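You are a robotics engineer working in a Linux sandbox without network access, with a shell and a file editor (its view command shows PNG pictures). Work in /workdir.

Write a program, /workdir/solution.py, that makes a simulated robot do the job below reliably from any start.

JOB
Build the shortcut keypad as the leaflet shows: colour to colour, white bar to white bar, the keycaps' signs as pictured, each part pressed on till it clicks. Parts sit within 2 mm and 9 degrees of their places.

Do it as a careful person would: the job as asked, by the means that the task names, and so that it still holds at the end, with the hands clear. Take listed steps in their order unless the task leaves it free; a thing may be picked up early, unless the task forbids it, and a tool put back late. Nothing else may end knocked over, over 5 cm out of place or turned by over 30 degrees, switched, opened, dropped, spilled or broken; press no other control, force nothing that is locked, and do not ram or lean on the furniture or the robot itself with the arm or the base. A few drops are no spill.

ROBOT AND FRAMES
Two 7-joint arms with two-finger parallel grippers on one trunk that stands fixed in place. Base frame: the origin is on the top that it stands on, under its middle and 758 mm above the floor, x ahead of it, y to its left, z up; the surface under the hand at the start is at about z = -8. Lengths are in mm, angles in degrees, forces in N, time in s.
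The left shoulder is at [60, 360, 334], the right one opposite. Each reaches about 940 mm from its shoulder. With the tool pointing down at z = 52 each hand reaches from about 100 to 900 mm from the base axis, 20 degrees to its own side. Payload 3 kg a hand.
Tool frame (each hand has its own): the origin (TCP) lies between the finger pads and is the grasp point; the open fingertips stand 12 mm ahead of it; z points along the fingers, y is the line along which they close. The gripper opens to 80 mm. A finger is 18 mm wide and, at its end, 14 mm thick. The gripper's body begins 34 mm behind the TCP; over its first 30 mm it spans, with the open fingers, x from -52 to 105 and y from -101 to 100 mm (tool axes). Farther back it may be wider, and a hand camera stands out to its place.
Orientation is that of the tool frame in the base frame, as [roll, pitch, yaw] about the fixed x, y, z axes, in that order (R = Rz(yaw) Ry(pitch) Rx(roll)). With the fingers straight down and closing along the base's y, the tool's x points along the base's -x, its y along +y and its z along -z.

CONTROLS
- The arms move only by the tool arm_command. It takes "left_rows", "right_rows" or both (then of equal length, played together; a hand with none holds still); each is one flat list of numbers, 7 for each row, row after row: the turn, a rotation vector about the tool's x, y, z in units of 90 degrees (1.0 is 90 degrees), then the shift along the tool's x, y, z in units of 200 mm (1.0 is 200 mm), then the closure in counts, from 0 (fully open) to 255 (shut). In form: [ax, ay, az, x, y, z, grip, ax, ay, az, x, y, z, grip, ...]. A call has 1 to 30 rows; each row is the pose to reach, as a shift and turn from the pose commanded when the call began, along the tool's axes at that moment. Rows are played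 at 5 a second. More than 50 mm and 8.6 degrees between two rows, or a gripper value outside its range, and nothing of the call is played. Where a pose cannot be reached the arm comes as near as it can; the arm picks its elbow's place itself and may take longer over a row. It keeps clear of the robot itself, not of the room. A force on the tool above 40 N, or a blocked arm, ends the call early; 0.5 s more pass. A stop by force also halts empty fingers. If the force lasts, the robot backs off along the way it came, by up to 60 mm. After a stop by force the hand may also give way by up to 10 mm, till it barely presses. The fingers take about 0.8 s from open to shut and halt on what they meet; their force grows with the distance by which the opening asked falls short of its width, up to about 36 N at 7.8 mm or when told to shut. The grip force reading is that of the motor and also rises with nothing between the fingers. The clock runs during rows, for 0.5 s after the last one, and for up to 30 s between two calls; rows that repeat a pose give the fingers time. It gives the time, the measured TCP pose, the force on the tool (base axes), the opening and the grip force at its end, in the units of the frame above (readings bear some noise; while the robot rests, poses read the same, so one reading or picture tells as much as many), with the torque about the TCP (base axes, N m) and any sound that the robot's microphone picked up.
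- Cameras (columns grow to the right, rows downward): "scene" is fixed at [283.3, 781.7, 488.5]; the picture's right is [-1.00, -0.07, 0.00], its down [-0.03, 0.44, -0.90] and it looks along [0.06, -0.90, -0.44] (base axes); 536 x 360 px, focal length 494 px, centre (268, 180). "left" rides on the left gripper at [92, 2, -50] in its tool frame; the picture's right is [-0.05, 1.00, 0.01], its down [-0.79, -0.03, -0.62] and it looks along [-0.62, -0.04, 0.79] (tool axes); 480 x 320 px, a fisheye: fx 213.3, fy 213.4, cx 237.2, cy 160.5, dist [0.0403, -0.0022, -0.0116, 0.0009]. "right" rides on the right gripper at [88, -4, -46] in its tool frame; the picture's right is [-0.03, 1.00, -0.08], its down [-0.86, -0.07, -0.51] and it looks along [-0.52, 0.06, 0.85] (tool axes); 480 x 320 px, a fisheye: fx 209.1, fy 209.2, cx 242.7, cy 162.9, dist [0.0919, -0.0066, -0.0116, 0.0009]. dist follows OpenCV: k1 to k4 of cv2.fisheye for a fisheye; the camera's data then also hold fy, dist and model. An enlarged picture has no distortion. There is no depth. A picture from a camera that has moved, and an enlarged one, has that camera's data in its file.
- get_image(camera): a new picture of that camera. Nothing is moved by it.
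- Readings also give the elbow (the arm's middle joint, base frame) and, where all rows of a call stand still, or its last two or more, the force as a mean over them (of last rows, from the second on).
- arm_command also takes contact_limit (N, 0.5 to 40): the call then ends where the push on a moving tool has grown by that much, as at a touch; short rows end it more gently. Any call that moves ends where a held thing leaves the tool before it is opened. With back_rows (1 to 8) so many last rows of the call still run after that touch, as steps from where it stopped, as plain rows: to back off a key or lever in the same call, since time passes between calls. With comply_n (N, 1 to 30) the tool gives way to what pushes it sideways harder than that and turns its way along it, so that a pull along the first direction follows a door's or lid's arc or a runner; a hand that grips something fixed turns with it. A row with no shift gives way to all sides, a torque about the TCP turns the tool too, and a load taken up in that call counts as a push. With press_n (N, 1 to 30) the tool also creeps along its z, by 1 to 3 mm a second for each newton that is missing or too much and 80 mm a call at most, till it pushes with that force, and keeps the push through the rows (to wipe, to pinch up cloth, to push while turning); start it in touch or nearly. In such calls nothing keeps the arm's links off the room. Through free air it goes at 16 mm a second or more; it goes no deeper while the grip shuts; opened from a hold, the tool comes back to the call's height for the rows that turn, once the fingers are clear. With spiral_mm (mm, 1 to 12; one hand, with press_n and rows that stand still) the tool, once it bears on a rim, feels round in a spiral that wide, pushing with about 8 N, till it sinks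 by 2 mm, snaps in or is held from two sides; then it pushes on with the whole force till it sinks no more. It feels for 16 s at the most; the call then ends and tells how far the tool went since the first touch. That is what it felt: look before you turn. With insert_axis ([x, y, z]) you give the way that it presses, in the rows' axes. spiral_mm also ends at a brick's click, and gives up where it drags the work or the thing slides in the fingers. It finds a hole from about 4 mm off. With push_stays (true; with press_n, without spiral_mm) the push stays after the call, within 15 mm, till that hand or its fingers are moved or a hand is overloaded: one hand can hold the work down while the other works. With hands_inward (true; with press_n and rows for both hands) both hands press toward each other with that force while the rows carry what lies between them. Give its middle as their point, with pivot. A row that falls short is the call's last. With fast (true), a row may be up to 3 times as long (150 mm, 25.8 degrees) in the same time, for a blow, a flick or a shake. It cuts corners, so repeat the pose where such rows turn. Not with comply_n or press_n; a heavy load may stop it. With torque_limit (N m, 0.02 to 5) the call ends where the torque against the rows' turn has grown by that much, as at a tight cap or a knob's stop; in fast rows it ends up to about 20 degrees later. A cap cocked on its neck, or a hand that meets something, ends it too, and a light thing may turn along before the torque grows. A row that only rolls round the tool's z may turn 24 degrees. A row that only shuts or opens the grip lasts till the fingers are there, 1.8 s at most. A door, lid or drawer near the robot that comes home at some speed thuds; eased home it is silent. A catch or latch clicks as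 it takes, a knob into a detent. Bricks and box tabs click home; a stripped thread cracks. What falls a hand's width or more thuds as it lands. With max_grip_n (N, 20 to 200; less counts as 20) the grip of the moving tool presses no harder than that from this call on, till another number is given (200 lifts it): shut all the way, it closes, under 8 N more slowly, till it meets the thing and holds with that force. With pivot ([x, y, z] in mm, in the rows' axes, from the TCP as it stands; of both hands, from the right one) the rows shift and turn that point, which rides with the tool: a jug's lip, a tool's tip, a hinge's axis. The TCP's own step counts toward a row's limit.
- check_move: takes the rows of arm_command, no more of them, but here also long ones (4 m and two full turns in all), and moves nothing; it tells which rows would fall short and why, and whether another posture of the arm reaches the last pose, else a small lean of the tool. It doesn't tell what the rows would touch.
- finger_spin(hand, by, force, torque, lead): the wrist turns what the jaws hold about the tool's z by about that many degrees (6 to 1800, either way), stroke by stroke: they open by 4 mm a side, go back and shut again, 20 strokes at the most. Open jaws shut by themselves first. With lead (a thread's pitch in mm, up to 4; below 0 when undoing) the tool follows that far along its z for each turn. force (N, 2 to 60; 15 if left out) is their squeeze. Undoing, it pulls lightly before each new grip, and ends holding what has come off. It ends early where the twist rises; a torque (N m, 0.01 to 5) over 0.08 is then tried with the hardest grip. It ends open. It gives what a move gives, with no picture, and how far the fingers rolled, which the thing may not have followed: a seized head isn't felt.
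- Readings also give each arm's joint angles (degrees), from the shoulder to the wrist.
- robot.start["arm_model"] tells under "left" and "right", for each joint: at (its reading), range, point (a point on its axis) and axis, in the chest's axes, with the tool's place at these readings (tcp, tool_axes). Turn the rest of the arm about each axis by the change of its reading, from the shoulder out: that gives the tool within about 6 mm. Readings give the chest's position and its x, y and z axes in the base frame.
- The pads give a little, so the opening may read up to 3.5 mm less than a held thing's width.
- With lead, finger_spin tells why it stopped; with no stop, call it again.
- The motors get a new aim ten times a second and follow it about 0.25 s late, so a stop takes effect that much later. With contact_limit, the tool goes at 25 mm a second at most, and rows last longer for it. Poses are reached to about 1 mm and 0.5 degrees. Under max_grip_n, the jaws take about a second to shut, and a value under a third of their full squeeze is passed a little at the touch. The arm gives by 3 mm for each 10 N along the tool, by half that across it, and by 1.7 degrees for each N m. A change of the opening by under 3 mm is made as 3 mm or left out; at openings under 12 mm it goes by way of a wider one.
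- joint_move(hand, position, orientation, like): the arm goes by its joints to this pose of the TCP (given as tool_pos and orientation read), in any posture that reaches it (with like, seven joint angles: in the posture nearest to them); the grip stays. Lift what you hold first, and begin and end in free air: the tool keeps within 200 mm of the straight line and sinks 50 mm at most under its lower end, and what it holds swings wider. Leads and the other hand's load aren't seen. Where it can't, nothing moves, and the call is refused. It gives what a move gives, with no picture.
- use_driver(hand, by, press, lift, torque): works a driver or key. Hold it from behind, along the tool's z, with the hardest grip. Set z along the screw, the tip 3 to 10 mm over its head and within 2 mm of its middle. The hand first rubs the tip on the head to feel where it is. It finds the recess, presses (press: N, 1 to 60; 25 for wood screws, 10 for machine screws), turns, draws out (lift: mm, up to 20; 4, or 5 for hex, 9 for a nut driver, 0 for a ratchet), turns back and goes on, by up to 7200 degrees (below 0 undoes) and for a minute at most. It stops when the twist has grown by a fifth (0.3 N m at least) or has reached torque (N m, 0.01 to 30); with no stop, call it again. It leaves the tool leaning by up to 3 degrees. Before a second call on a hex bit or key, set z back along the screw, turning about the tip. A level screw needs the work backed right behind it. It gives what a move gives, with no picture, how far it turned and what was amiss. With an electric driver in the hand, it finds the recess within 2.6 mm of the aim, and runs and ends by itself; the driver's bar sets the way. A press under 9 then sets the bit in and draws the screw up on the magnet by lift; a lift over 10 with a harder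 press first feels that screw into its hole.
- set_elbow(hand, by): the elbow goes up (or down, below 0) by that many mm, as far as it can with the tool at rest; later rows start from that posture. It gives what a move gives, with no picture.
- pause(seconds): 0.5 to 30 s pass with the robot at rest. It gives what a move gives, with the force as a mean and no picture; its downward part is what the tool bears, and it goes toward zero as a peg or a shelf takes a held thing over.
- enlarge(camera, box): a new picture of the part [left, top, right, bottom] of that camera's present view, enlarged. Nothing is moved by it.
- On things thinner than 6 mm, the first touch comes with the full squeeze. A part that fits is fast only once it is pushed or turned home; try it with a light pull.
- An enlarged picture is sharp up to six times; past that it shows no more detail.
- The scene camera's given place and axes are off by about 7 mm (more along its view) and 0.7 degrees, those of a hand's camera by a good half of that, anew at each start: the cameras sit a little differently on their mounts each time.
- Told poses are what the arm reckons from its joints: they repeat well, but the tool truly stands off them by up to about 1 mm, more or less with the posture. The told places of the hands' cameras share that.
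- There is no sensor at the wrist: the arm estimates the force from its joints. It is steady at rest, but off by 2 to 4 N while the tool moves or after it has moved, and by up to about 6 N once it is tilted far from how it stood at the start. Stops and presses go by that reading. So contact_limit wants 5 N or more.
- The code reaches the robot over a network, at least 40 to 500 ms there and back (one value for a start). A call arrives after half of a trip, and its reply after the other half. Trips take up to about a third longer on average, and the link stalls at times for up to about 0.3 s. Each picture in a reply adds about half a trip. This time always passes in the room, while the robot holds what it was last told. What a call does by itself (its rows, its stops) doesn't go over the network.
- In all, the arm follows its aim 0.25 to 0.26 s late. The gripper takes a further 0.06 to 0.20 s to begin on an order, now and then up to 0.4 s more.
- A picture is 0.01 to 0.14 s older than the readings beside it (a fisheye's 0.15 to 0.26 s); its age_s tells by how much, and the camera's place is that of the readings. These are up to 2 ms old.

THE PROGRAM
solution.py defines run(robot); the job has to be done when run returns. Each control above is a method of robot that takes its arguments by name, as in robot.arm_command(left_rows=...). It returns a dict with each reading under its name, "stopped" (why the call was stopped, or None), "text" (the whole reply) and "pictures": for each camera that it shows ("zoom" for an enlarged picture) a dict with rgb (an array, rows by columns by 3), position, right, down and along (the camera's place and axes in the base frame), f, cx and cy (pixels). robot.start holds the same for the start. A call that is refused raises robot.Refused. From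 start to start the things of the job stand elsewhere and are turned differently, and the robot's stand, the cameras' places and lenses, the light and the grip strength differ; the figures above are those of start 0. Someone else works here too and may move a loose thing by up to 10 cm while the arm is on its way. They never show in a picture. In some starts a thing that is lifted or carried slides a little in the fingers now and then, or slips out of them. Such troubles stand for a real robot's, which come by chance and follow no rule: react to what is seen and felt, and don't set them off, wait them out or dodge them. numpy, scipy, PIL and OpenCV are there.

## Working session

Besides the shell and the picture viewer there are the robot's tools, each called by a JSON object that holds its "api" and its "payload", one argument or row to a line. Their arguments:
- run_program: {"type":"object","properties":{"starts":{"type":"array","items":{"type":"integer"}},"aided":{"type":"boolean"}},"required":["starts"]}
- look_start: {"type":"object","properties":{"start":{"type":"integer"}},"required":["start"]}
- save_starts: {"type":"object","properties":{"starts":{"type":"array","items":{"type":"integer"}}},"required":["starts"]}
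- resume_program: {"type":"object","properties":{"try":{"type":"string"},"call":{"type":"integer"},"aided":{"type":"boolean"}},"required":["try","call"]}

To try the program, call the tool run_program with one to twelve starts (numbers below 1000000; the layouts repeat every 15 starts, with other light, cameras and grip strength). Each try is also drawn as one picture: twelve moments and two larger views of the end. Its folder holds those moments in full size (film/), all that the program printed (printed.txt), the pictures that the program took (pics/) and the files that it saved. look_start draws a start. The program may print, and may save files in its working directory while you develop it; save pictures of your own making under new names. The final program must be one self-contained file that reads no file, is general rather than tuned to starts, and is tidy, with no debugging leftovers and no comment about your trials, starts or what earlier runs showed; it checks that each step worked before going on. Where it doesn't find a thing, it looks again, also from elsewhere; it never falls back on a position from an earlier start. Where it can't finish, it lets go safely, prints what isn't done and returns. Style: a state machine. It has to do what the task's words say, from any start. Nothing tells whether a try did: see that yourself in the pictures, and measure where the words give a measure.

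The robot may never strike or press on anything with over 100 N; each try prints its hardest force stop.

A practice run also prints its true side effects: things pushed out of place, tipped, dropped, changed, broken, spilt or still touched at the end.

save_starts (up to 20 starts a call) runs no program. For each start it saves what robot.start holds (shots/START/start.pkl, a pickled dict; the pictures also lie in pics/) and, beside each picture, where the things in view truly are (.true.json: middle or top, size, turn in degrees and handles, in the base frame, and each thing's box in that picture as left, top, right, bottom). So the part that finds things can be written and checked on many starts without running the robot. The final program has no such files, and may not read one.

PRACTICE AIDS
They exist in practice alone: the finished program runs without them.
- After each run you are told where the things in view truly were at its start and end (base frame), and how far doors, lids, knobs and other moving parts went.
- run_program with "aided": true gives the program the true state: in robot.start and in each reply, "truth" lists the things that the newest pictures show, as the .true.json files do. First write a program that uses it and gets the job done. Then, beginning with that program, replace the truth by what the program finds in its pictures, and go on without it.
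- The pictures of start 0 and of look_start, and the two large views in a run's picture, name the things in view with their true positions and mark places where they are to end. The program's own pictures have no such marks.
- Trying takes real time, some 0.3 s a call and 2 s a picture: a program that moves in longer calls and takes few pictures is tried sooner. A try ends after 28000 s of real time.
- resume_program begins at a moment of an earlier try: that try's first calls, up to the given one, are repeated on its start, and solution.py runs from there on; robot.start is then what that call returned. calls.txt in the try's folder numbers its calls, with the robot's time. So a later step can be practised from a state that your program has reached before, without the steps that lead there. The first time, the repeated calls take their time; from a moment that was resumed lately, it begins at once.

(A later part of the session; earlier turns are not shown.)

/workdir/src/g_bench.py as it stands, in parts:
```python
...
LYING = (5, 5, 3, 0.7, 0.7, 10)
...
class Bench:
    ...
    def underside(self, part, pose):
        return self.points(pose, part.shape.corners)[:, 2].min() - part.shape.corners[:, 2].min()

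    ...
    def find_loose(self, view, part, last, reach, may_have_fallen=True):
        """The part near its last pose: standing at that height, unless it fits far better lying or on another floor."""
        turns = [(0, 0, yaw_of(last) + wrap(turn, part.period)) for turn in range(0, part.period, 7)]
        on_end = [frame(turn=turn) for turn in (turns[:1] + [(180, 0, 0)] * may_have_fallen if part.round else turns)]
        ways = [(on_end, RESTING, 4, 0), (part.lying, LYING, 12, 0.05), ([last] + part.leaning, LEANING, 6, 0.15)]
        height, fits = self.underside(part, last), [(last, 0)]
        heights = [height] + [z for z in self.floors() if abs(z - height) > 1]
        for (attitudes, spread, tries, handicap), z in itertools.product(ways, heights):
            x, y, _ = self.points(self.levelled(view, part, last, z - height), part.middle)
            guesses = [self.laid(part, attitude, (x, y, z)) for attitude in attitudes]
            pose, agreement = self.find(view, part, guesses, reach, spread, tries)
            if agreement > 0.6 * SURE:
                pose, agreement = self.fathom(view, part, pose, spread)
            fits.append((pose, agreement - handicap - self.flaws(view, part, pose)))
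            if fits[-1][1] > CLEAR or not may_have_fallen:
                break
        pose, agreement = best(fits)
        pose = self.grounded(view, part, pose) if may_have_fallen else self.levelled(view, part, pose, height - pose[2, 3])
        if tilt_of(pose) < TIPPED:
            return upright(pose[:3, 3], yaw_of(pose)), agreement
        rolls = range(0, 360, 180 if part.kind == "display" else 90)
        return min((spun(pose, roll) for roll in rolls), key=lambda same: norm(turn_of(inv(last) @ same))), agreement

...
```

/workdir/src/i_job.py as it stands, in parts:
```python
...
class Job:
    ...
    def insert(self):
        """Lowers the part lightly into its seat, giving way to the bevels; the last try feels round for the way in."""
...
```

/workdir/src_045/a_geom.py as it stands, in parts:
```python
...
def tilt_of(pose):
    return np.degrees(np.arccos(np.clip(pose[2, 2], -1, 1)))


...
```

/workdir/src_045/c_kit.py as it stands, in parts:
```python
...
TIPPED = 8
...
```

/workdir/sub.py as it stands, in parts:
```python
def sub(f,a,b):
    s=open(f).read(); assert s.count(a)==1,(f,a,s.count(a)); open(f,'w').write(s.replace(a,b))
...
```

```bash
cd /workdir && cat sub.py && cat > e.py <<'E'
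from sub import *
sub("src/g_bench.py", """        height, fits = self.underside(part, last), [(last, 0)]
""", """        if tilt_of(last) > TIPPED:
            ways.insert(0, ([last], LYING, 1, 0.05))
        height, fits = self.underside(part, last), [(last, 0)]
""")
E
python e.py && ./mk.sh x1.py && cat src/h_plan.py
```

```text
def sub(f,a,b):
    s=open(f).read(); assert s.count(a)==1,(f,a,s.count(a)); open(f,'w').write(s.replace(a,b))
def between(f,a,b,new):
    s=open(f).read(); assert s.count(a)==1,(f,a,s.count(a)); i=s.index(a); j=s.index(b,i+1) if b else len(s); open(f,'w').write(s[:i]+new+s[j:])
2072 solution.py


# ---------------------------------------------------------------- planning

# Boxes in the tool's frame around the gripper's body, the camera and the wrist.
HAND = np.array([[[-45, -102, -200], [32, 102, -34]], [[20, -22, -200], [120, 22, -38]], [[-60, -85, -400], [85, 85, -110]]])
SKIRT = oblong(165, 204, -34, 37)
# How near the robot lets the tool come to its mast, by the angle between the mast and the tool's heading.
KEEP_OFF = np.array([[0, 35, 50, 70, 90, 110, 132, 152, 180], [83, 85, 103, 123, 131, 127, 104, 127, 137]])
HEADROOM = 25.0
LEAN, STEEPEST = 12.0, 49.0
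ARM_CHANGE, UNSAFE = 6.0, 50.0

# grasp: the tool's pose in the part's frame. A plan ends on the seat, turned by yaw, or else at a resting place.
Plan = namedtuple("Plan", "cost arm part grasp yaw rest")
# A tool pose that has failed: those within the angle of it cost more from then on.
Mishap = namedtuple("Mishap", "arm tool angle cost")


def cheapest(plans):
    return min(plans, key=lambda plan: plan.cost)


def dearer(plan, by):
    return plan._replace(cost=plan.cost + by)


def clearance(tool, boxes, points):
    """The least distance of the points from boxes that ride on the tool; below zero inside."""
    local = apply(inv(tool), points)[:, None]
    beyond = np.maximum(boxes[:, 0] - local, local - boxes[:, 1])
    return (norm(beyond.clip(0), axis=2) + beyond.max(2).clip(max=0)).min(initial=99)


def lowest(tool):
    """The height of the hand's lowest point."""
    return apply(tool, np.vstack([oblong(18, 60, FINGERTIP), SKIRT]))[:, 2].min()


def strain(radius):
    """What it costs an arm to work at this distance from its shoulder."""
    return (max(290 - radius, 0) / 50) ** 2 + (max(radius - 680, 0) / 40) ** 2


class Planner:
    def __init__(self, bench, arms):
        self.bench, self.arms = bench, arms
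        self.mishaps = []
        self.tray = np.zeros((0, 3))

    def width(self, part, grasp):
        return np.ptp(part.shape.corners @ grasp[:3, 1]) * self.bench.size + 2 * part.shape.table[:, 16].max()

    def finger_room(self, part, pose, grasp):
        """The opening for this grasp, and the room that it leaves between the fingers and other things."""
        bench, tool, shut = self.bench, pose @ grasp, self.width(part, grasp) / 2
        near = [other for other in bench.parts if other is not part and other.found and alike(other.pose, pose, 80, 180)]
        points = np.vstack([bench.points(other.pose, other.shape.table[:, :3]) for other in near] + [bench.walls()])
        points = points[points[:, 2] > apply(tool, oblong(18, 18, FINGERTIP))[:, 2].min()]
        for margin in (4.5, 3.2, 2.0):
            half = shut + margin
            fingers = np.array([[[-9, shut, -60], [9, half + 14, 12]], [[-9, -half - 14, -60], [9, -shut, 12]],
                                [[-12, -half - 32, -60], [12, half + 32, -14]]])
            room = clearance(tool, fingers, points)
            if room > margin - 1:
                break
        return 2 * half, room

    def hand_room(self, tool):
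        room = self.bench.room
        return clearance(tool, HAND, room[norm(room - apply(tool, (0, 0, -200)), axis=1) < 310])

    def low_room(self, tool):
        """The room between the hand and the kit, which it only comes near when it leans far or reaches down to the desk."""
        bench = self.bench
        if apply(tool, SKIRT)[:, 2].min() > bench.level + HEADROOM + 2:
            return 99
        points = [bench.points(part.pose, part.shape.corners) for part in bench.parts if part.found]
        return clearance(tool, HAND, np.vstack(points + [bench.walls(), self.tray]))

    def body_room(self, tool):
        """How far the hand is from where the robot stops it, at its mast and at the thicker feet of its arms."""
        posts = np.array([(0, 0)] + [arm.shoulder for arm in self.arms])
        toward = posts - apply(tool, [(0, 0, -50), (0, 0, -150)])[:, None, :2]
        return (norm(toward, axis=2) - (0, 74, 74) - np.interp(abs(wrap(bearing(toward.T).T - yaw_of(tool @ DOWN))), *KEEP_OFF)).min()

    def reach_cost(self, arm, tool):
        """How awkward this pose of the tool, and the one over it, is for the arm."""
        slack = arm.slack(at_height(tool, self.bench.level + HEADROOM + 19))
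        cost = sum((max(25 - margin, 0) / 14) ** 2 + 10 * (margin < 2) for margin in (slack, self.body_room(tool)))
        twist = abs(arm.twist(tool))
        cost += 0.6 * (twist / 150) ** 8 + (max(twist - 155, 0) / 5) ** 2 + max(1.5 * tool[2, 0], -4 * tool[2, 0])
        return cost + sum(m.cost for m in self.mishaps if m.arm is arm and alike(tool, m.tool, 12, m.angle))

    def cost(self, arm, part, pose, grasp):
        """How awkward it is to hold the part at this pose with this grasp."""
        tool = pose @ grasp
        cost = self.reach_cost(arm, tool)
        if cost > UNSAFE:
            return cost
        cost += (max(3 - self.finger_room(part, pose, grasp)[1], 0) / 1.5) ** 3
        room = min(self.hand_room(tool) - max(tilt_of(tool @ DOWN) - LEAN, 0), 4 * self.low_room(tool))
        return cost + (max(30 - room, 0) / 14) ** 3 + UNSAFE * (room < 0)

    def grasps(self, part):
        """Upright and leaning grasps. Pads flat on a keycap's slopes would shoot it out, so upright ones take its corners."""
        grasps = []
        for heading in range(0, 360, min(part.period, 90)):
            hold = upright((0, 0, part.hold * self.bench.size), heading)
            grasps += [hold @ tool_pose((0, 0, FINGERTIP), turn) for turn in ((-37, 37) if part.kind == "keycap" else (0,))]
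            grasps += [hold @ tool_pose((way * part.tip, 0, 0), 0, way * LEAN) @ frame((way * 9, 0, -FINGERTIP)) for way in (1, -1)]
        return grasps

    def feasible(self, part, grasp):
        """Whether the hand can lean as far as the part is tipped, with both fingers off the floor."""
        tool = part.pose @ grasp
        lean = bearing((-tool[2, 2], tool[2, 0]))
        return not part.tipped or (abs(tool[2, 1]) < 0.1 and -LEAN < lean < STEEPEST
                                   and lowest(tool) > self.bench.underside(part, part.pose) + 0.8)

    def rough_grasps(self, part):
        """(cost, grasp) across a fallen part, best square to it, with a corner of the pads round its widest place."""
        bench, grasps = self.bench, []
        underside, middle = bench.underside(part, part.pose), bench.centre(part)
        floor = underside + max(min(bench.floors() - underside, key=abs), 0)
        across = bearing(min(part.pose[:3, :2].T, key=lambda axis: abs(axis[2])))
        for turn, lean in itertools.product(range(0, 360, 15), (-LEAN, 0, 30, 45)):
            facing = upright(middle, across + turn)
            waist = apply(inv(facing), bench.points(part.pose, part.waist)) * (1, 0, 0)
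            tool = facing @ tool_pose(waist, 0, lean) @ frame((4, 0, 3.5 - FINGERTIP))
            grasps.append((abs(wrap(turn, 90)) ** 0.6, inv(part.pose) @ raised(tool, max(floor + 1.2 - lowest(tool), 0))))
        return grasps

    def endings(self, arm, part, grasp):
        """(cost, yaw) of the best way to seat the part with this grasp."""
        seat, endings = self.bench.seat(part), []
        for yaw in range(0, 360, part.period):
            ahead = apply(inv(spun(seat, yaw) @ grasp), self.bench.points(self.bench.case.pose, (0, -20, 0)))
            blind = max(-ahead[0], 0) / 60
            endings.append((self.cost(arm, part, spun(seat, yaw), grasp) + blind ** 2, yaw))
        return min(endings)

    def free_spots(self, part):
        """Places among the parts' first ones that lie far from all others."""
        others = np.array([other.pose[:3, 3] for other in self.bench.parts if other is not part])
        room = np.minimum(cKDTree(others[:, :2]).query(self.tray[:, :2])[0], 50)
        room -= 0.05 * norm(self.tray - self.tray.mean(0), axis=1)
        spots = []
        for spot in self.tray[np.argsort(-room)]:
            if len(spots) < 5 and all(norm(spot - other) > 30 for other in spots):
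                spots.append(spot)
        return spots

    def resting(self, arm, part, grasp, spots):
        """The best way to leave the part at one of the spots, as nearly upright as the hand can lean;
        if it will fall back, turned round for the next try."""
        axis, plans = inv(grasp)[:3, 2], []
        lean = np.clip(bearing((-axis[2], axis[0])), -LEAN, STEEPEST)
        for spot, heading in itertools.product(spots, range(0, 360, 45)):
            rest = self.bench.laid(part, tool_pose(spot, heading, lean) @ inv(grasp), spot)
            rest = raised(rest, max(spot[2] + 1 - lowest(rest @ grasp), 0))
            turn, tilt = abs(arm.twist(rest @ grasp) - arm.twist(part.pose @ grasp)), tilt_of(rest)
            falls_back = part.tipped and (tilt > 38 or part.kind == "display") and tilt > tilt_of(part.pose) - 55
            cost = self.cost(arm, part, rest, grasp) + tilt / 8 + (8 + abs(turn - 150) / 30 if falls_back else turn / 300)
            plans.append(Plan(cost, arm, part, grasp, None, rest))
        return cheapest(plans)

    def shifting(self, part, working, spots):
        """The best way to take the part, also a fallen one, to one of the spots."""
        grasps = [(0, grasp) for grasp in self.grasps(part) if self.feasible(part, grasp)]
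        if part.tipped or self.bench.on_desk(part, part.pose):
            grasps += self.rough_grasps(part)
        picks = [Plan(cost + self.cost(arm, part, part.pose, grasp) + ARM_CHANGE * (arm is not working), arm, part, grasp, None, None)
                 for arm in self.arms for cost, grasp in grasps]
        bound = cheapest(picks).cost + 12
        return cheapest(dearer(self.resting(pick.arm, part, pick.grasp, spots), pick.cost) for pick in picks if pick.cost < bound)

    def lay_out_tray(self):
        """Notes the flat stretch on which the parts stand, but for the display's holder."""
        display, *places = [part.pose[:3, 3] for part in self.bench.parts if part.found or part.kind == "display"]
        z = np.median(places, axis=0)[2]
        places = np.array([place[:2] for place in places if abs(place[2] - z) < 8])
        grid = np.array(list(itertools.product(*(np.arange(a, b, 4.0) for a, b in zip(places.min(0), places.max(0))))))
        walls = ConvexHull(places).equations
        grid = grid[((grid @ walls[:, :2].T + walls[:, 2]).max(1) < -8) & (norm(grid - display[:2], axis=1) > 60)]
        self.tray = np.c_[grid, np.full(len(grid), z)]

    def plans(self, part, working):
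        """Ways to seat the part straight away, and ways to stand it somewhere handier first."""
        options = [(arm, grasp) for arm in self.arms for grasp in self.grasps(part) if self.feasible(part, grasp)]
        picks = [self.cost(arm, part, part.pose, grasp) + ARM_CHANGE * (arm is not working) for arm, grasp in options]
        endings = [self.endings(arm, part, grasp) for arm, grasp in options]
        direct = [Plan(pick + cost, arm, part, grasp, yaw, None)
                  for (arm, grasp), pick, (cost, yaw) in zip(options, picks, endings)]
        if part.tipped:
            return direct, [dearer(self.shifting(part, working, self.free_spots(part)), min(endings)[0] if endings else 0)]
        if cheapest(direct).cost < min(picks) + min(endings)[0] + 3 and min(picks) < 6:
            return direct, []
        relays = [dearer(self.shifting(part, working, self.free_spots(part)), 10)] if self.bench.on_desk(part, part.pose) else []
        for spot, yaw in itertools.product(self.free_spots(part), range(0, part.period, 30)):
            rest = upright(spot, yaw)
            there = [self.cost(arm, part, rest, grasp) for arm, grasp in options]
            for (arm, grasp), pick, drop in zip(options, picks, there):
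                onward = min(again + cost + ARM_CHANGE * (other is not arm)
                             for (other, _), again, (cost, _) in zip(options, there, endings))
                relays.append(Plan(3 + pick + drop + onward, arm, part, grasp, None, rest))
        return direct, relays

    def clearing(self, part, working):
        """Ways to move the part's nearest neighbour away, each with what the part then costs."""
        loose = [other for other in self.bench.parts if other is not part and other.found and not other.seated]
        other = min(loose, key=lambda other: norm(other.pose[:3, 3] - part.pose[:3, 3]), default=None)
        if other is None or not alike(other.pose, part.pose, 45, 180):
            return []
        other.found = False
        onward = min(plan.cost for plans in self.plans(part, working) for plan in plans)
        other.found = True
        spots = [spot for spot in self.free_spots(other) if norm(spot - part.pose[:3, 3]) > 45]
        return [dearer(self.shifting(other, working, spots[:2]), 4 + onward)] if spots else []

    def best(self, part, working):
        direct, relays = self.plans(part, working)
        return cheapest(direct + relays + (self.clearing(part, working) if relays else []))

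    def case_shift(self):
        """How far the case has to slide so that no seat lies too close to an arm's foot."""
        away = min((self.bench.seat(part)[:2, 3] - arm.shoulder for part in self.bench.parts for arm in self.arms), key=norm)
        return np.r_[unit(away) * max(176 - norm(away), 0), 0]

    def case_handle(self, arm):
        """The best way to take hold of the case: by a part that sits, or by a shaft in place of its knob."""
        bench = self.bench
        handles = [part for part in bench.parts if part.round or part.seated and part.kind != "keycap"]
        return cheapest(Plan(self.cost(arm, part, bench.seat(part), grasp), arm, part, grasp, 0, None)
                        for part in handles for grasp in self.grasps(part))

    def route(self, arm, goal, floor):
        """Stations to the goal that keep the tool over the floor height and the hand off what stands about."""
        start = arm.pose
        enough, routes = min(22, self.hand_room(start), self.hand_room(goal)) - 2, []
        detours = [[]] + [[arm.handy(place)] for place in (self.bench.hub(), start[:3, 3], goal[:3, 3])]
        for extra, detour in itertools.product((0, 60, 140, 300), detours):
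            up, over = (at_height(pose, max(pose[2, 3], floor + extra)) for pose in (start, goal))
            between = [frame((*(place - pose[:2, 3]), 0)) @ pose for place in detour for pose in (up, over)]
            stations = [up, up] * bool(up[2, 3] > start[2, 3] + 1) + between + [over, over, goal]
            room = min(self.hand_room(pose) for pose in arm.path(*stations))
            if room >= enough and arm.reaches(*stations):
                return stations
            if min(enough, 0) < room < enough:
                routes.append((room, stations))
        return next((stations for _, stations in sorted(routes, key=lambda r: -r[0]) if arm.reaches(*stations)), None)
```

{"api": "run_program", "payload": {
  "starts": [105,108,113,114,115,116,117,118,119,120]
}}

```text
start 105: the program ran to its end; ended at 973 s after 714 calls; force stops 0; side effects: none; picture: runs/047_start105/film.png
truly, at the start (base frame, mm): keypad case middle [241.0, 143.0, 8.0], turned -107.0 degrees; red key switch middle [150.0, -74.0, 23.0], turned -109.0 degrees; red keycap middle [281.0, -14.0, 21.0], turned -119.0 degrees; green key switch middle [193.0, -131.0, 23.0], turned 162.0 degrees; green keycap middle [155.0, -26.0, 21.0], turned -110.0 degrees; yellow key switch middle [260.0, -55.0, 23.0], turned 73.0 degrees; yellow keycap middle [202.0, -90.0, 21.0], turned -6.0 degrees; blue key switch middle [132.0, -131.0, 23.0], turned 36.0 degrees; blue keycap middle [236.0, -111.0, 21.0], turned -83.0 degrees; orange key switch middle [168.0, 9.0, 23.0], turned 7.0 degrees; orange keycap middle [206.0, -48.0, 21.0], turned -53.0 degrees; purple key switch middle [223.0, -13.0, 23.0], turned 19.0 degrees; purple keycap middle [251.0, -152.0, 21.0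], turned -170.0 degrees; volume knob middle [132.0, -166.0, 23.0], turned 83.0 degrees; volume knob middle [176.0, -199.0, 23.0], turned -13.0 degrees; display middle [242.0, -206.0, 22.0], turned 84.0 degrees
truly, at the end (base frame, mm): keypad case middle [241.0, 143.0, 8.0], turned -107.0 degrees; red key switch middle [260.0, 193.0, 14.0], turned -107.0 degrees; red keycap middle [260.0, 193.0, 24.0], turned -107.0 degrees; green keycap middle [251.0, 163.0, 24.0], turned -111.0 degrees; yellow keycap middle [242.0, 133.0, 24.0], turned 73.0 degrees; blue key switch middle [221.0, 205.0, 14.0], turned -107.0 degrees; blue keycap middle [221.0, 205.0, 24.0], turned -107.0 degrees; orange keycap middle [212.0, 175.0, 24.0], turned -17.0 degrees; purple keycap middle [203.0, 145.0, 24.0], turned -108.0 degrees; volume knob middle [254.0, 85.0, 22.0], turned 94.0 degrees; volume knob middle [199.0, 102.0, 22.0], turned -4.0 degrees; display middle [289.0, 151.0, 13.0], turned -108.0 degrees; keypad leaflet middle [568.0, -15.0, 118.0], turned -109.0 degrees; keypad parts board middle [195.0, -103.0, 6.0], turned -103.0 degrees; laptop lid middle [394.0, 395.0, 7.0], turned to -0.0 degrees (shut 0.0, open 110.0); laptop middle [394.0, 395.0, -2.0], turned -100.0 degrees
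truly, parts that move: laptop lid turns from 0 (shut) to 110 (open) degrees: -0 at the start, -0 to -0 on the way, -0 at the end
[608] Setback in approach: the knob is not where it was
[714] The keypad is built.
['calibrate', 'survey', 'push:red switch', 'push:purple keycap', 'calibrate', 'survey', 'push:knob', 'push:knob'] pics 166 real 912

start 108: the program ran to its end; ended at 1303 s after 904 calls; force stops 0; side effects: none; picture: runs/047_start108/film.png
truly, at the start (base frame, mm): keypad case middle [260.0, -185.0, 9.0], turned 100.0 degrees; red key switch middle [308.0, -315.0, 24.0], turned 5.0 degrees; red keycap middle [418.0, -397.0, 22.0], turned -143.0 degrees; green key switch middle [371.0, -310.0, 24.0], turned 130.0 degrees; green keycap middle [451.0, -412.0, 22.0], turned -77.0 degrees; yellow key switch middle [335.0, -412.0, 24.0], turned -157.0 degrees; yellow keycap middle [430.0, -291.0, 22.0], turned 135.0 degrees; blue key switch middle [325.0, -371.0, 24.0], turned -46.0 degrees; blue keycap middle [386.0, -432.0, 22.0], turned 132.0 degrees; orange key switch middle [332.0, -442.0, 24.0], turned 86.0 degrees; orange keycap middle [370.0, -344.0, 22.0], turned 88.0 degrees; purple key switch middle [434.0, -343.0, 24.0], turned -159.0 degrees; purple keycap middle [379.0, -376.0, 22.0], turned 100.0 degrees; volume knob middle [339.0, -476.0, 24.0], turned -39.0 degrees; volume knob middle [405.0, -480.0, 24.0], turned -166.0 degrees; display middle [447.0, -469.0, 23.0], turned 100.0 degrees
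truly, at the end (base frame, mm): keypad case middle [259.0, -187.0, 9.0], turned 100.0 degrees; red key switch middle [264.0, -239.0, 15.0], turned 100.0 degrees; red keycap middle [264.0, -239.0, 25.0], turned 10.0 degrees; green key switch middle [259.0, -209.0, 15.0], turned 100.0 degrees; green keycap middle [259.0, -209.0, 25.0], turned 100.0 degrees; yellow key switch middle [253.0, -178.0, 15.0], turned 100.0 degrees; yellow keycap middle [253.0, -178.0, 25.0], turned -80.0 degrees; blue key switch middle [305.0, -232.0, 15.0], turned 100.0 degrees; blue keycap middle [305.0, -232.0, 25.0], turned 100.0 degrees; orange key switch middle [299.0, -201.0, 15.0], turned 100.0 degrees; orange keycap middle [299.0, -201.0, 25.0], turned 100.0 degrees; purple key switch middle [294.0, -171.0, 15.0], turned 100.0 degrees; purple keycap middle [294.0, -171.0, 25.0], turned 100.0 degrees; volume knob middle [277.0, -131.0, 23.0], turned 31.0 degrees; volume knob middle [221.0, -141.0, 23.0], turned -96.0 degrees; display middle [220.0, -216.0, 14.0], turned 100.0 degrees
[371] Setback in carry: the orange switch has slid too far
[416] Setback in carry: stopped in row 2 (right hand): the arm was blocked (arm near the robot's body); the commanded pose is now the measured one
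[462] Setback in carry: stopped in row 8 (right hand): the held thing left the tool; the commanded pose is now the measured one
[904] The keypad is built.
['calibrate', 'survey', 'set_down:display', 'calibrate', 'set_down:purple switch', 'set_down:orange switch', 'set_down:orange switch', 'set_down:orange switch', 'survey', 'set_down:orange switch', 'set_down:orange switch', 'set_down:orange switch', 'set_down:green keycap'] pics 177 real 1200

start 113: the program ran to its end; ended at 852 s after 573 calls; force stops 0; side effects: none; picture: runs/047_start113/film.png
truly, at the start (base frame, mm): 
truly, at the end (base frame, mm): keypad case middle [331.0, 98.0, 8.0], turned 18.0 degrees; purple keycap middle [351.0, 67.0, 24.0], turned 18.0 degrees; volume knob middle [387.0, 88.0, 22.0], turned -71.0 degrees; volume knob middle [370.0, 140.0, 22.0], turned -134.0 degrees; display middle [299.0, 132.0, 13.0], turned 18.0 degrees; keypad leaflet middle [524.0, -60.0, 133.0], turned -102.0 degrees; keypad parts board middle [274.0, -149.0, 7.0], turned -104.0 degrees; laptop lid middle [403.0, 392.0, 8.0], turned to -0.0 degrees (shut 0.0, open 110.0)
truly, parts that move: notebook cover turns from 0 (shut) to 170 (open) degrees: -0 at the start, -0 to -0 on the way, -0 at the end; desk lamp switch slides from 0 (shut) to 2 (open) mm: -0 at the start, -0 to -0 on the way, -0 at the end; small desk drawer slides from 0 (shut) to 340 (open) mm: 0 at the start, 0 to 0 on the way, 0 at the end; wide desk drawer slides from 0 (shut) to 340 (open) mm: 0 at the start, 0 to 0 on the way, 0 at the end; laptop lid turns from 0 (shut) to 110 (open) degrees: -0 at the start, -0 to -0 on the way, -0 at the end
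[370] Setback in approach: the red keycap is not where it was
[573] The keypad is built.
['calibrate', 'survey', 'survey'] pics 148 real 797

start 114: the program ran to its end; ended at 1051 s after 684 calls; force stops 0; side effects: none; picture: runs/047_start114/film.png
truly, at the start (base frame, mm): keypad case middle [212.0, 258.0, 7.0], turned -162.0 degrees; red key switch middle [296.0, 113.0, 22.0], turned -158.0 degrees; red keycap middle [292.0, -15.0, 20.0], turned 76.0 degrees; green key switch middle [247.0, 81.0, 22.0], turned -86.0 degrees; green keycap middle [238.0, 111.0, 20.0], turned -167.0 degrees; yellow key switch middle [235.0, -31.0, 22.0], turned -134.0 degrees; yellow keycap middle [304.0, 27.0, 20.0], turned 106.0 degrees; blue key switch middle [174.0, 13.0, 22.0], turned -176.0 degrees; blue keycap middle [249.0, -72.0, 20.0], turned 11.0 degrees; orange key switch middle [247.0, 30.0, 22.0], turned 43.0 degrees; orange keycap middle [196.0, 115.0, 20.0], turned 155.0 degrees; purple key switch middle [301.0, 63.0, 22.0], turned 82.0 degrees; purple keycap middle [181.0, -19.0, 20.0], turned 23.0 degrees; volume knob middle [190.0, -49.0, 22.0], turned -128.0 degrees; volume knob middle [186.0, 79.0, 22.0], turned -169.0 degrees; display middle [293.0, -63.0, 22.0], turned 92.0 degrees
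truly, at the end (base frame, mm): keypad case middle [230.0, 237.0, 7.0], turned -147.0 degrees; red key switch middle [276.0, 263.0, 13.0], turned -146.0 degrees; red keycap middle [276.0, 263.0, 23.0], turned -57.0 degrees; green key switch middle [250.0, 246.0, 13.0], turned -146.0 degrees; green keycap middle [250.0, 246.0, 23.0], turned -146.0 degrees; yellow keycap middle [223.0, 228.0, 23.0], turned -147.0 degrees; blue keycap middle [253.0, 298.0, 23.0], turned 33.0 degrees; orange key switch middle [227.0, 281.0, 13.0], turned -147.0 degrees; orange keycap middle [227.0, 281.0, 23.0], turned -148.0 degrees; purple key switch middle [201.0, 263.0, 13.0], turned -147.0 degrees; purple keycap middle [201.0, 263.0, 23.0], turned 34.0 degrees; volume knob middle [202.0, 184.0, 21.0], turned -65.0 degrees; volume knob middle [171.0, 231.0, 21.0], turned -165.0 degrees; display middle [272.0, 212.0, 12.0], turned -147.0 degrees; keypad parts board middle [235.0, 25.0, 5.0], turned -88.0 degrees; keypad leaflet middle [583.0, 119.0, 131.0], turned -85.0 degrees
[684] The keypad is built.
['calibrate', 'find_case', 'survey', 'push:orange switch', 'push:orange keycap', 'push:blue keycap'] pics 158 real 951

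start 115: the program ran to its end; ended at 901 s after 583 calls; force stops 0; side effects: none; picture: runs/047_start115/film.png
truly, at the start (base frame, mm): keypad case middle [248.0, 107.0, 10.0], turned -1.0 degrees; red key switch middle [340.0, -54.0, 24.0], turned 53.0 degrees; red keycap middle [206.0, -82.0, 23.0], turned -54.0 degrees; green key switch middle [271.0, -91.0, 24.0], turned 126.0 degrees; green keycap middle [234.0, 5.0, 23.0], turned -122.0 degrees; yellow key switch middle [326.0, -148.0, 24.0], turned -100.0 degrees; yellow keycap middle [283.0, -57.0, 23.0], turned 98.0 degrees; blue key switch middle [203.0, -120.0, 24.0], turned -163.0 degrees; blue keycap middle [241.0, -149.0, 23.0], turned -41.0 degrees; orange key switch middle [347.0, -23.0, 24.0], turned -109.0 degrees; orange keycap middle [230.0, -51.0, 23.0], turned 88.0 degrees; purple key switch middle [296.0, 5.0, 24.0], turned -132.0 degrees; purple keycap middle [324.0, -90.0, 23.0], turned 172.0 degrees; volume knob middle [181.0, -172.0, 25.0], turned -25.0 degrees; volume knob middle [236.0, -184.0, 25.0], turned -33.0 degrees; display middle [307.0, -189.0, 24.0], turned 79.0 degrees
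truly, at the end (base frame, mm): keypad case middle [246.0, 109.0, 10.0], turned -1.0 degrees; red key switch middle [194.0, 114.0, 16.0], turned -1.0 degrees; red keycap middle [194.0, 114.0, 26.0], turned -91.0 degrees; green key switch middle [225.0, 113.0, 16.0], turned -1.0 degrees; green keycap middle [225.0, 113.0, 26.0], turned -1.0 degrees; yellow key switch middle [256.0, 113.0, 16.0], turned -1.0 degrees; yellow keycap middle [256.0, 113.0, 26.0], turned 179.0 degrees; blue key switch middle [194.0, 73.0, 16.0], turned -1.0 degrees; blue keycap middle [194.0, 73.0, 26.0], turned -1.0 degrees; orange key switch middle [224.0, 73.0, 16.0], turned -1.0 degrees; orange keycap middle [224.0, 73.0, 26.0], turned 89.0 degrees; purple key switch middle [255.0, 72.0, 16.0], turned -1.0 degrees; purple keycap middle [255.0, 72.0, 26.0], turned 179.0 degrees; volume knob middle [297.0, 137.0, 24.0], turned 65.0 degrees; volume knob middle [296.0, 81.0, 24.0], turned -6.0 degrees; display middle [226.0, 152.0, 15.0], turned -1.0 degrees
[583] The keypad is built.
['calibrate', 'survey'] pics 149 real 809

start 116: the program ran to its end; ended at 896 s after 618 calls; force stops 0; side effects: none; picture: runs/047_start116/film.png
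truly, at the start (base frame, mm): keypad case middle [277.0, 193.0, 7.0], turned 136.0 degrees; red key switch middle [240.0, 36.0, 21.0], turned 97.0 degrees; red keycap middle [303.0, -62.0, 19.0], turned 130.0 degrees; green key switch middle [285.0, 6.0, 21.0], turned 76.0 degrees; green keycap middle [320.0, 21.0, 19.0], turned 177.0 degrees; yellow key switch middle [271.0, -73.0, 21.0], turned 164.0 degrees; yellow keycap middle [339.0, 58.0, 19.0], turned -133.0 degrees; blue key switch middle [367.0, -7.0, 21.0], turned -113.0 degrees; blue keycap middle [249.0, -12.0, 19.0], turned 107.0 degrees; orange key switch middle [269.0, -38.0, 21.0], turned -171.0 degrees; orange keycap middle [311.0, -23.0, 19.0], turned -81.0 degrees; purple key switch middle [269.0, 50.0, 21.0], turned -107.0 degrees; purple keycap middle [354.0, -52.0, 19.0], turned 173.0 degrees; volume knob middle [286.0, -119.0, 21.0], turned 135.0 degrees; volume knob middle [323.0, -98.0, 21.0], turned -4.0 degrees; display middle [363.0, -101.0, 21.0], turned 109.0 degrees
truly, at the end (base frame, mm): keypad case middle [277.0, 193.0, 7.0], turned 136.0 degrees; red keycap middle [310.0, 155.0, 22.0], turned 46.0 degrees; green key switch middle [289.0, 176.0, 13.0], turned 136.0 degrees; green keycap middle [289.0, 176.0, 22.0], turned 136.0 degrees; yellow keycap middle [267.0, 196.0, 22.0], turned -44.0 degrees; blue key switch middle [337.0, 183.0, 13.0], turned 136.0 degrees; blue keycap middle [337.0, 183.0, 22.0], turned -44.0 degrees; orange keycap middle [316.0, 204.0, 22.0], turned 136.0 degrees; purple keycap middle [294.0, 224.0, 22.0], turned 136.0 degrees; volume knob middle [259.0, 245.0, 20.0], turned 150.0 degrees; volume knob middle [222.0, 207.0, 20.0], turned 12.0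 degrees; display middle [262.0, 149.0, 12.0], turned 136.0 degrees; keypad leaflet middle [518.0, 143.0, 131.0], turned -80.0 degrees; keypad parts board middle [308.0, -30.0, 6.0], turned -74.0 degrees; laptop lid middle [238.0, 516.0, 7.0], turned to -0.0 degrees (shut 0.0, open 110.0); eraser middle [475.0, 476.0, 2.0], turned -94.0 degrees
truly, parts that move: laptop lid turns from 0 (shut) to 110 (open) degrees: -0 at the start, -0 to -0 on the way, -0 at the end
[618] The keypad is built.
['calibrate', 'survey', 'set_down:red switch', 'set_down:blue switch'] pics 150 real 841

start 117: the program ran to its end; ended at 772 s after 652 calls; force stops 0; side effects: none; picture: runs/047_start117/film.png
truly, at the start (base frame, mm): keypad case middle [259.0, 300.0, 15.0], turned 136.0 degrees; red key switch middle [187.0, 59.0, 29.0], turned 83.0 degrees; red keycap middle [197.0, -62.0, 27.0], turned -114.0 degrees; green key switch middle [290.0, 138.0, 29.0], turned -69.0 degrees; green keycap middle [267.0, 15.0, 27.0], turned 8.0 degrees; yellow key switch middle [194.0, 122.0, 29.0], turned -11.0 degrees; yellow keycap middle [309.0, 32.0, 27.0], turned 46.0 degrees; blue key switch middle [294.0, 100.0, 29.0], turned 0.0 degrees; blue keycap middle [302.0, 69.0, 27.0], turned 99.0 degrees; orange key switch middle [245.0, 101.0, 29.0], turned 115.0 degrees; orange keycap middle [248.0, 60.0, 27.0], turned 162.0 degrees; purple key switch middle [204.0, -2.0, 29.0], turned -126.0 degrees; purple keycap middle [238.0, 134.0, 27.0], turned 139.0 degrees; volume knob middle [186.0, 92.0, 30.0], turned -166.0 degrees; volume knob middle [267.0, -42.0, 30.0], turned 1.0 degrees; display middle [321.0, -32.0, 29.0], turned 78.0 degrees
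truly, at the end (base frame, mm): keypad case middle [284.0, 289.0, 15.0], turned 128.0 degrees; red keycap middle [313.0, 245.0, 30.0], turned -52.0 degrees; green key switch middle [294.0, 269.0, 21.0], turned 128.0 degrees; green keycap middle [294.0, 269.0, 30.0], turned 128.0 degrees; yellow keycap middle [275.0, 294.0, 30.0], turned 128.0 degrees; blue key switch middle [345.0, 270.0, 21.0], turned 128.0 degrees; blue keycap middle [345.0, 270.0, 30.0], turned -52.0 degrees; orange key switch middle [326.0, 294.0, 21.0], turned 128.0 degrees; orange keycap middle [326.0, 294.0, 30.0], turned 38.0 degrees; purple keycap middle [307.0, 319.0, 30.0], turned 128.0 degrees; volume knob middle [274.0, 346.0, 29.0], turned -98.0 degrees; volume knob middle [230.0, 312.0, 29.0], turned 69.0 degrees; display middle [263.0, 245.0, 20.0], turned 128.0 degrees; keypad parts board middle [244.0, 48.0, 13.0], turned -85.0 degrees; keypad leaflet middle [529.0, 206.0, 128.0], turned -82.0 degrees
[652] The keypad is built.
['calibrate', 'find_case', 'survey', 'find_case', 'set_down:green switch'] pics 154 real 765

start 118: the program ran to its end; ended at 257 s after 344 calls; force stops 0; side effects: none; picture: runs/047_start118/film.png
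truly, at the start (base frame, mm): keypad case middle [325.0, 126.0, 10.0], turned 5.0 degrees; red key switch middle [324.0, -64.0, 25.0], turned 121.0 degrees; red keycap middle [263.0, -1.0, 23.0], turned 163.0 degrees; green key switch middle [211.0, -117.0, 25.0], turned -33.0 degrees; green keycap middle [274.0, -81.0, 23.0], turned 42.0 degrees; yellow key switch middle [334.0, -14.0, 25.0], turned 24.0 degrees; yellow keycap middle [261.0, -42.0, 23.0], turned 167.0 degrees; blue key switch middle [216.0, -63.0, 25.0], turned -107.0 degrees; blue keycap middle [223.0, -20.0, 23.0], turned -133.0 degrees; orange key switch middle [313.0, -105.0, 25.0], turned 43.0 degrees; orange keycap middle [266.0, -116.0, 23.0], turned 68.0 degrees; purple key switch middle [209.0, 18.0, 25.0], turned 178.0 degrees; purple keycap middle [331.0, 21.0, 23.0], turned 21.0 degrees; volume knob middle [210.0, -153.0, 25.0], turned -170.0 degrees; volume knob middle [279.0, -160.0, 25.0], turned -137.0 degrees; display middle [340.0, -146.0, 25.0], turned 92.0 degrees
truly, at the end (base frame, mm): keypad case middle [325.0, 126.0, 10.0], turned 5.0 degrees; red key switch middle [324.0, -64.0, 25.0], turned 121.0 degrees; red keycap middle [263.0, -1.0, 23.0], turned 163.0 degrees; green key switch middle [211.0, -117.0, 25.0], turned -33.0 degrees; green keycap middle [274.0, -81.0, 23.0], turned 42.0 degrees; yellow key switch middle [334.0, -14.0, 25.0], turned 24.0 degrees; yellow keycap middle [261.0, -42.0, 23.0], turned 167.0 degrees; blue key switch middle [216.0, -63.0, 25.0], turned -107.0 degrees; blue keycap middle [223.0, -20.0, 23.0], turned -133.0 degrees; orange key switch middle [313.0, -105.0, 25.0], turned 43.0 degrees; orange keycap middle [266.0, -116.0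, 23.0], turned 68.0 degrees; purple key switch middle [209.0, 18.0, 25.0], turned 178.0 degrees; purple keycap middle [333.0, 21.0, 23.0], turned 21.0 degrees; volume knob middle [210.0, -153.0, 25.0], turned -170.0 degrees; volume knob middle [279.0, -160.0, 25.0], turned -137.0 degrees; display middle [298.0, 11.0, 25.0], turned 0.0 degrees
[99] Setback in align: the case is not where it was
[115] Setback in align: the case is not where it was
[175] Setback in find_case: no view from above is in reach
[228] Setback in find_case: no view from above is in reach
[281] Setback in find_case: no view from above is in reach
[335] Setback in find_case: no view from above is in reach
[344] Not fitted: display, yellow switch, green switch, red switch, purple switch, orange switch, blue switch, yellow keycap, green keycap, red keycap, purple keycap, orange keycap, blue keycap, knob, knob
['calibrate', 'survey', 'find_case', 'set_down:display', 'find_case', 'find_case', 'find_case', 'find_case'] pics 42 real 305

start 119: the program ran to its end; ended at 870 s after 667 calls; force stops 0; side effects: none; picture: runs/047_start119/film.png
truly, at the start (base frame, mm): keypad case middle [187.0, 101.0, 11.0], turned -95.0 degrees; red key switch middle [200.0, -109.0, 26.0], turned 106.0 degrees; red keycap middle [293.0, -72.0, 24.0], turned 115.0 degrees; green key switch middle [182.0, -79.0, 26.0], turned -54.0 degrees; green keycap middle [244.0, -127.0, 24.0], turned -102.0 degrees; yellow key switch middle [192.0, -26.0, 26.0], turned 83.0 degrees; yellow keycap middle [286.0, -173.0, 24.0], turned -53.0 degrees; blue key switch middle [256.0, -81.0, 26.0], turned 135.0 degrees; blue keycap middle [298.0, -129.0, 24.0], turned 145.0 degrees; orange key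 switch middle [239.0, -46.0, 26.0], turned 5.0 degrees; orange keycap middle [312.0, -30.0, 24.0], turned -32.0 degrees; purple key switch middle [162.0, -175.0, 26.0], turned -89.0 degrees; purple keycap middle [229.0, -157.0, 24.0], turned 93.0 degrees; volume knob middle [153.0, -216.0, 27.0], turned 120.0 degrees; volume knob middle [203.0, -230.0, 27.0], turned -64.0 degrees; display middle [280.0, -220.0, 26.0], turned 84.0 degrees
truly, at the end (base frame, mm): keypad case middle [187.0, 102.0, 11.0], turned -94.0 degrees; red keycap middle [195.0, 155.0, 27.0], turned 175.0 degrees; green keycap middle [192.0, 123.0, 27.0], turned -94.0 degrees; yellow keycap middle [190.0, 92.0, 27.0], turned 85.0 degrees; blue key switch middle [153.0, 158.0, 18.0], turned -94.0 degrees; blue keycap middle [153.0, 158.0, 27.0], turned -94.0 degrees; orange key switch middle [151.0, 127.0, 18.0], turned -95.0 degrees; orange keycap middle [151.0, 127.0, 27.0], turned 86.0 degrees; purple keycap middle [149.0, 95.0, 27.0], turned 176.0 degrees; volume knob middle [212.0, 48.0, 25.0], turned 145.0 degrees; volume knob middle [155.0, 52.0, 25.0], turned -68.0 degrees; display middle [232.0, 120.0, 16.0], turned -94.0 degrees; keypad leaflet middle [463.0, -15.0, 133.0], turned -91.0 degrees; keypad parts board middle [236.0, -126.0, 10.0], turned -97.0 degrees
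[90] Setback in grip: the way down to the display is blocked
[667] The keypad is built.
['calibrate', 'survey', 'set_down:display', 'calibrate', 'push:blue switch'] pics 159 real 821

start 120: the program ran to its end; ended at 1047 s after 663 calls; force stops 0; side effects: none; picture: runs/047_start120/film.png
truly, at the start (base frame, mm): keypad case middle [241.0, 143.0, 8.0], turned -107.0 degrees; red key switch middle [150.0, -74.0, 23.0], turned -109.0 degrees; red keycap middle [281.0, -14.0, 21.0], turned -119.0 degrees; green key switch middle [193.0, -131.0, 23.0], turned 162.0 degrees; green keycap middle [155.0, -26.0, 21.0], turned -110.0 degrees; yellow key switch middle [260.0, -55.0, 23.0], turned 73.0 degrees; yellow keycap middle [202.0, -90.0, 21.0], turned -6.0 degrees; blue key switch middle [132.0, -131.0, 23.0], turned 36.0 degrees; blue keycap middle [236.0, -111.0, 21.0], turned -83.0 degrees; orange key switch middle [168.0, 9.0, 23.0], turned 7.0 degrees; orange keycap middle [206.0, -48.0, 21.0], turned -53.0 degrees; purple key switch middle [223.0, -13.0, 23.0], turned 19.0 degrees; purple keycap middle [251.0, -152.0, 21.0], turned -170.0 degrees; volume knob middle [132.0, -166.0, 23.0], turned 83.0 degrees; volume knob middle [176.0, -199.0, 23.0], turned -13.0 degrees; display middle [242.0, -206.0, 22.0], turned 84.0 degrees
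truly, at the end (base frame, mm): keypad case middle [241.0, 143.0, 8.0], turned -107.0 degrees; red keycap middle [259.0, 192.0, 24.0], turned -106.0 degrees; green keycap middle [250.0, 162.0, 24.0], turned -107.0 degrees; yellow keycap middle [241.0, 132.0, 24.0], turned 73.0 degrees; orange keycap middle [211.0, 174.0, 24.0], turned -16.0 degrees; volume knob middle [254.0, 85.0, 22.0], turned 96.0 degrees; volume knob middle [199.0, 101.0, 22.0], turned -3.0 degrees; display middle [289.0, 151.0, 13.0], turned -107.0 degrees; keypad leaflet middle [568.0, -15.0, 118.0], turned -109.0 degrees; keypad parts board middle [195.0, -103.0, 6.0], turned -103.0 degrees; laptop lid middle [394.0, 395.0, 7.0], turned to -0.0 degrees (shut 0.0, open 110.0); laptop middle [394.0, 395.0, -2.0], turned -100.0 degrees
truly, parts that move: laptop lid turns from 0 (shut) to 110 (open) degrees: -0 at the start, -0 to -0 on the way, -0 at the end
[663] The keypad is built.
['calibrate', 'survey', 'calibrate', 'push:knob'] pics 150 real 898
```

```bash
cd /workdir && cp -r src src_047 && cat lg.sh br.sh && ./lg.sh 047_start118 85 135 210 | head -120
```

```text
#!/bin/bash
# lg.sh run from to [width] : log lines between call numbers (runs of check lines cut to two)
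awk -v a=$2 -v b=$3 '{ if (match($0,/^ +#[0-9]+/)) {s=substr($0,RSTART,RLENGTH); sub(/ +#/,"",s); n=s+0} else if ($1=="==") n=$4+0; if ($1=="check:") k++; else {if (k>2 && n>=a && n<=b) print " ... " k " checks"; k=0}; if (n>=a && n<=b && k<=2) print }' runs/$1*/log.txt | sed -e 's/  */ /g' -e 's/check: .*(row /check (row /' -e 's/ (1 is at the shoulder)//' -e 's/ F \[[^]]*, \([^],]*\)\]/ Fz \1/' | cut -c1-${4:-170}
#!/bin/bash
# brief view of a stretch of a log
./lg.sh $1 $2 $3 400 | grep -E "^==|^!!|PLAN|find_loose|TRUTH|stopped" | grep -vE "== (recover|grip)" | sed -E -e 's/ d \[[^]]*\]\[[^]]*\]//' -e 's/ t=[0-9]+ real=[0-9]+//' -e 's/find_loose //' -e 's/\]\[[^]]*\]/]/' -e "s/([0-9]{2})\.[0-9]+/\1/g" | sed -e ':a;N;$!ba;s/\n TRUTH/ T/g' | cut -c1-${4:-150}
 #85 10r {'contact_limit': 8} [339.1, -146.1, 39.1] Fz 1.9 gap 50.0 
 #86 2r [339.1, -146.0, 39.1] Fz 2.1 gap 40.3 
 #87 3r [339.0, -145.6, 58.4] Fz 1.1 gap 40.3 
== carry call 87 t=126 real=158 left display
 #89 16r [299.9, 168.9, 60.3] Fz 0.1 gap 40.3 [ -9 14 22 165 -79 -7 6]
 find v29 case q=0.81 [303.63 127.69 13.99][0. 0. 4.7] d [ 0.21 -0.24 -0.02][0. 0. 0.] 
 find_held v30 display q=0.79 [299.56 169.92 39.64][-0.2 0.9 2. ] d [-0.05 2.05 0.73][ 0.1 0.8 -2.5] hue 0.15 tilt 1 under 25.5
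== align call 91 t=131 real=168 left display
 #92 5r [300.7, 168.5, 36.6] Fz 0.9 gap 40.3 
 find v31 case q=0.69 [303.77 127.16 14.14][-0. -0. 4.5] d [ 0.09 -0.54 0.14][-0. -0. -0.1] 
 find_held v32 display q=0.78 [301.13 167.02 15.42][-0.1 -0.5 7.3] d [ 0.28 -1.09 -0.3 ][-0.2 -0.5 2.4] hue 0.00 tilt 1 under 1.3
 #95 3r [301.0, 168.4, 36.8] Fz 0.2 gap 40.3 
 find v33 case q=0.66 [303.8 127.73 14.07][-0. 0. 4.5] d [0.08 0.57 0.07][-0. 0. 0.] 
 find_held v34 display q=0.82 [300.51 170.69 13.27][17.5 1.9 1.9] d [-0.29 3.5 -2.02][17.8 1.3 -2.6] hue 0.00 tilt 18 under -1.6
 #98 5r [300.0, 172.6, 37.8] Fz 0.0 gap 40.3 
 find v35 case q=0.48 [303.85 127.08 14.03][-0. 0. 4.4] d [-0.01 -0.65 0.03][-0. 0. -0.1] 
!! Setback in align: the case is not where it was
== recover call 99 t=142 real=184 left display
 #100 5r [299.8, 173.0, 58.9] Fz -0.3 gap 40.3 
== find_case call 100 t=144 real=187 left display
 #103 14r [290.5, 64.1, 331.5] Fz -0.8 gap 40.3 
 #104 joint_move [ 47 -14 2 132 6 88 12] [60.1, 354.9, 661.1] 
 find v37 case q=0.99 [302.56 128.13 13.38][-0. 0. 4.6] d [ 10.83 3.66 -47.91][-0. 0. 11.6] 
 settle v37 case q=0.98 [302.56 128.14 13.41][-0. 0.1 4.6] d [-0. 0. 0.03][-0. 0. -0.] 
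== carry call 106 t=152 real=199 left display
 #108 13r [297.7, 173.4, 61.9] Fz 1.0 gap 40.3 [ 10 5 27 164 120 21 -163]
 find v38 case q=0.71 [303.63 127.57 13.9 ][-0. 0. 4.5] d [ 1.12 -0.62 -0.1 ][-0. 0. -0.1] 
 find_held v39 display q=0.87 [298.69 164.99 37.97][ 0. -0.2 7.2] d [ 0.18 -3.59 -0.69][ 0. -0.8 2.5] hue 0.15 tilt 0 under 23.9
== align call 110 t=159 real=210 left display
 #111 5r [300.2, 176.7, 38.9] Fz 1.1 gap 40.3 
 find v40 case q=0.52 [303.47 127.51 13.95][-0. 0. 4.3] d [-0.16 -0.04 -0.05][-0. 0. -0.2] 
 find_held v41 display q=0.85 [299.46 170.58 15.65][-0.2 0.6 -4.7] d [-1.05 2.52 0.81][-0.3 0.7 -9. ] hue 0.00 tilt 1 under 1.5
 #114 4r [300.4, 173.8, 37.8] Fz 0.5 gap 40.3 
 find v42 case q=0.49 [304.12 127.09 14.24][-0. 0. 4.5] d [ 0.62 -0.47 0.24][-0. 0. 0.1] 
!! Setback in align: the case is not where it was
== recover call 115 t=166 real=221 left display
 #116 5r [299.9, 174.4, 59.3] Fz 0.1 gap 40.3 
== set_down call 116 t=168 real=223 left display
 #118 10r [297.2, 11.7, 58.7] Fz 0.1 gap 40.3 [ 10 38 54 132 118 -26 -158]
 #119 joint_move [ 19 33 42 128 139 -21 -178] [252.0, 233.9, 565.9] 
 #120 10r {'contact_limit': 8} [297.8, 12.0, 43.1] Fz 3.9 gap 40.3 [ 22 34 39 128 137 -19 -176]
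 #121 2r [297.8, 12.0, 43.0] Fz 4.2 gap 52.2 
 #122 3r [297.4, 12.1, 58.3] Fz 0.0 gap 52.2 
== find_case call 122 t=179 real=240 left display
 check (row 4: joint 5, 6 at its end; short by 23.0 mm and 8.0 degrees; another posture of the arm reaches the last pos
 check (row 3: joint 5, 6 at its end; short by 9.0 mm and 3.0 degrees; another posture of the arm reaches the last p
 ... 53 checks
!! Setback in find_case: no view from above is in reach
```

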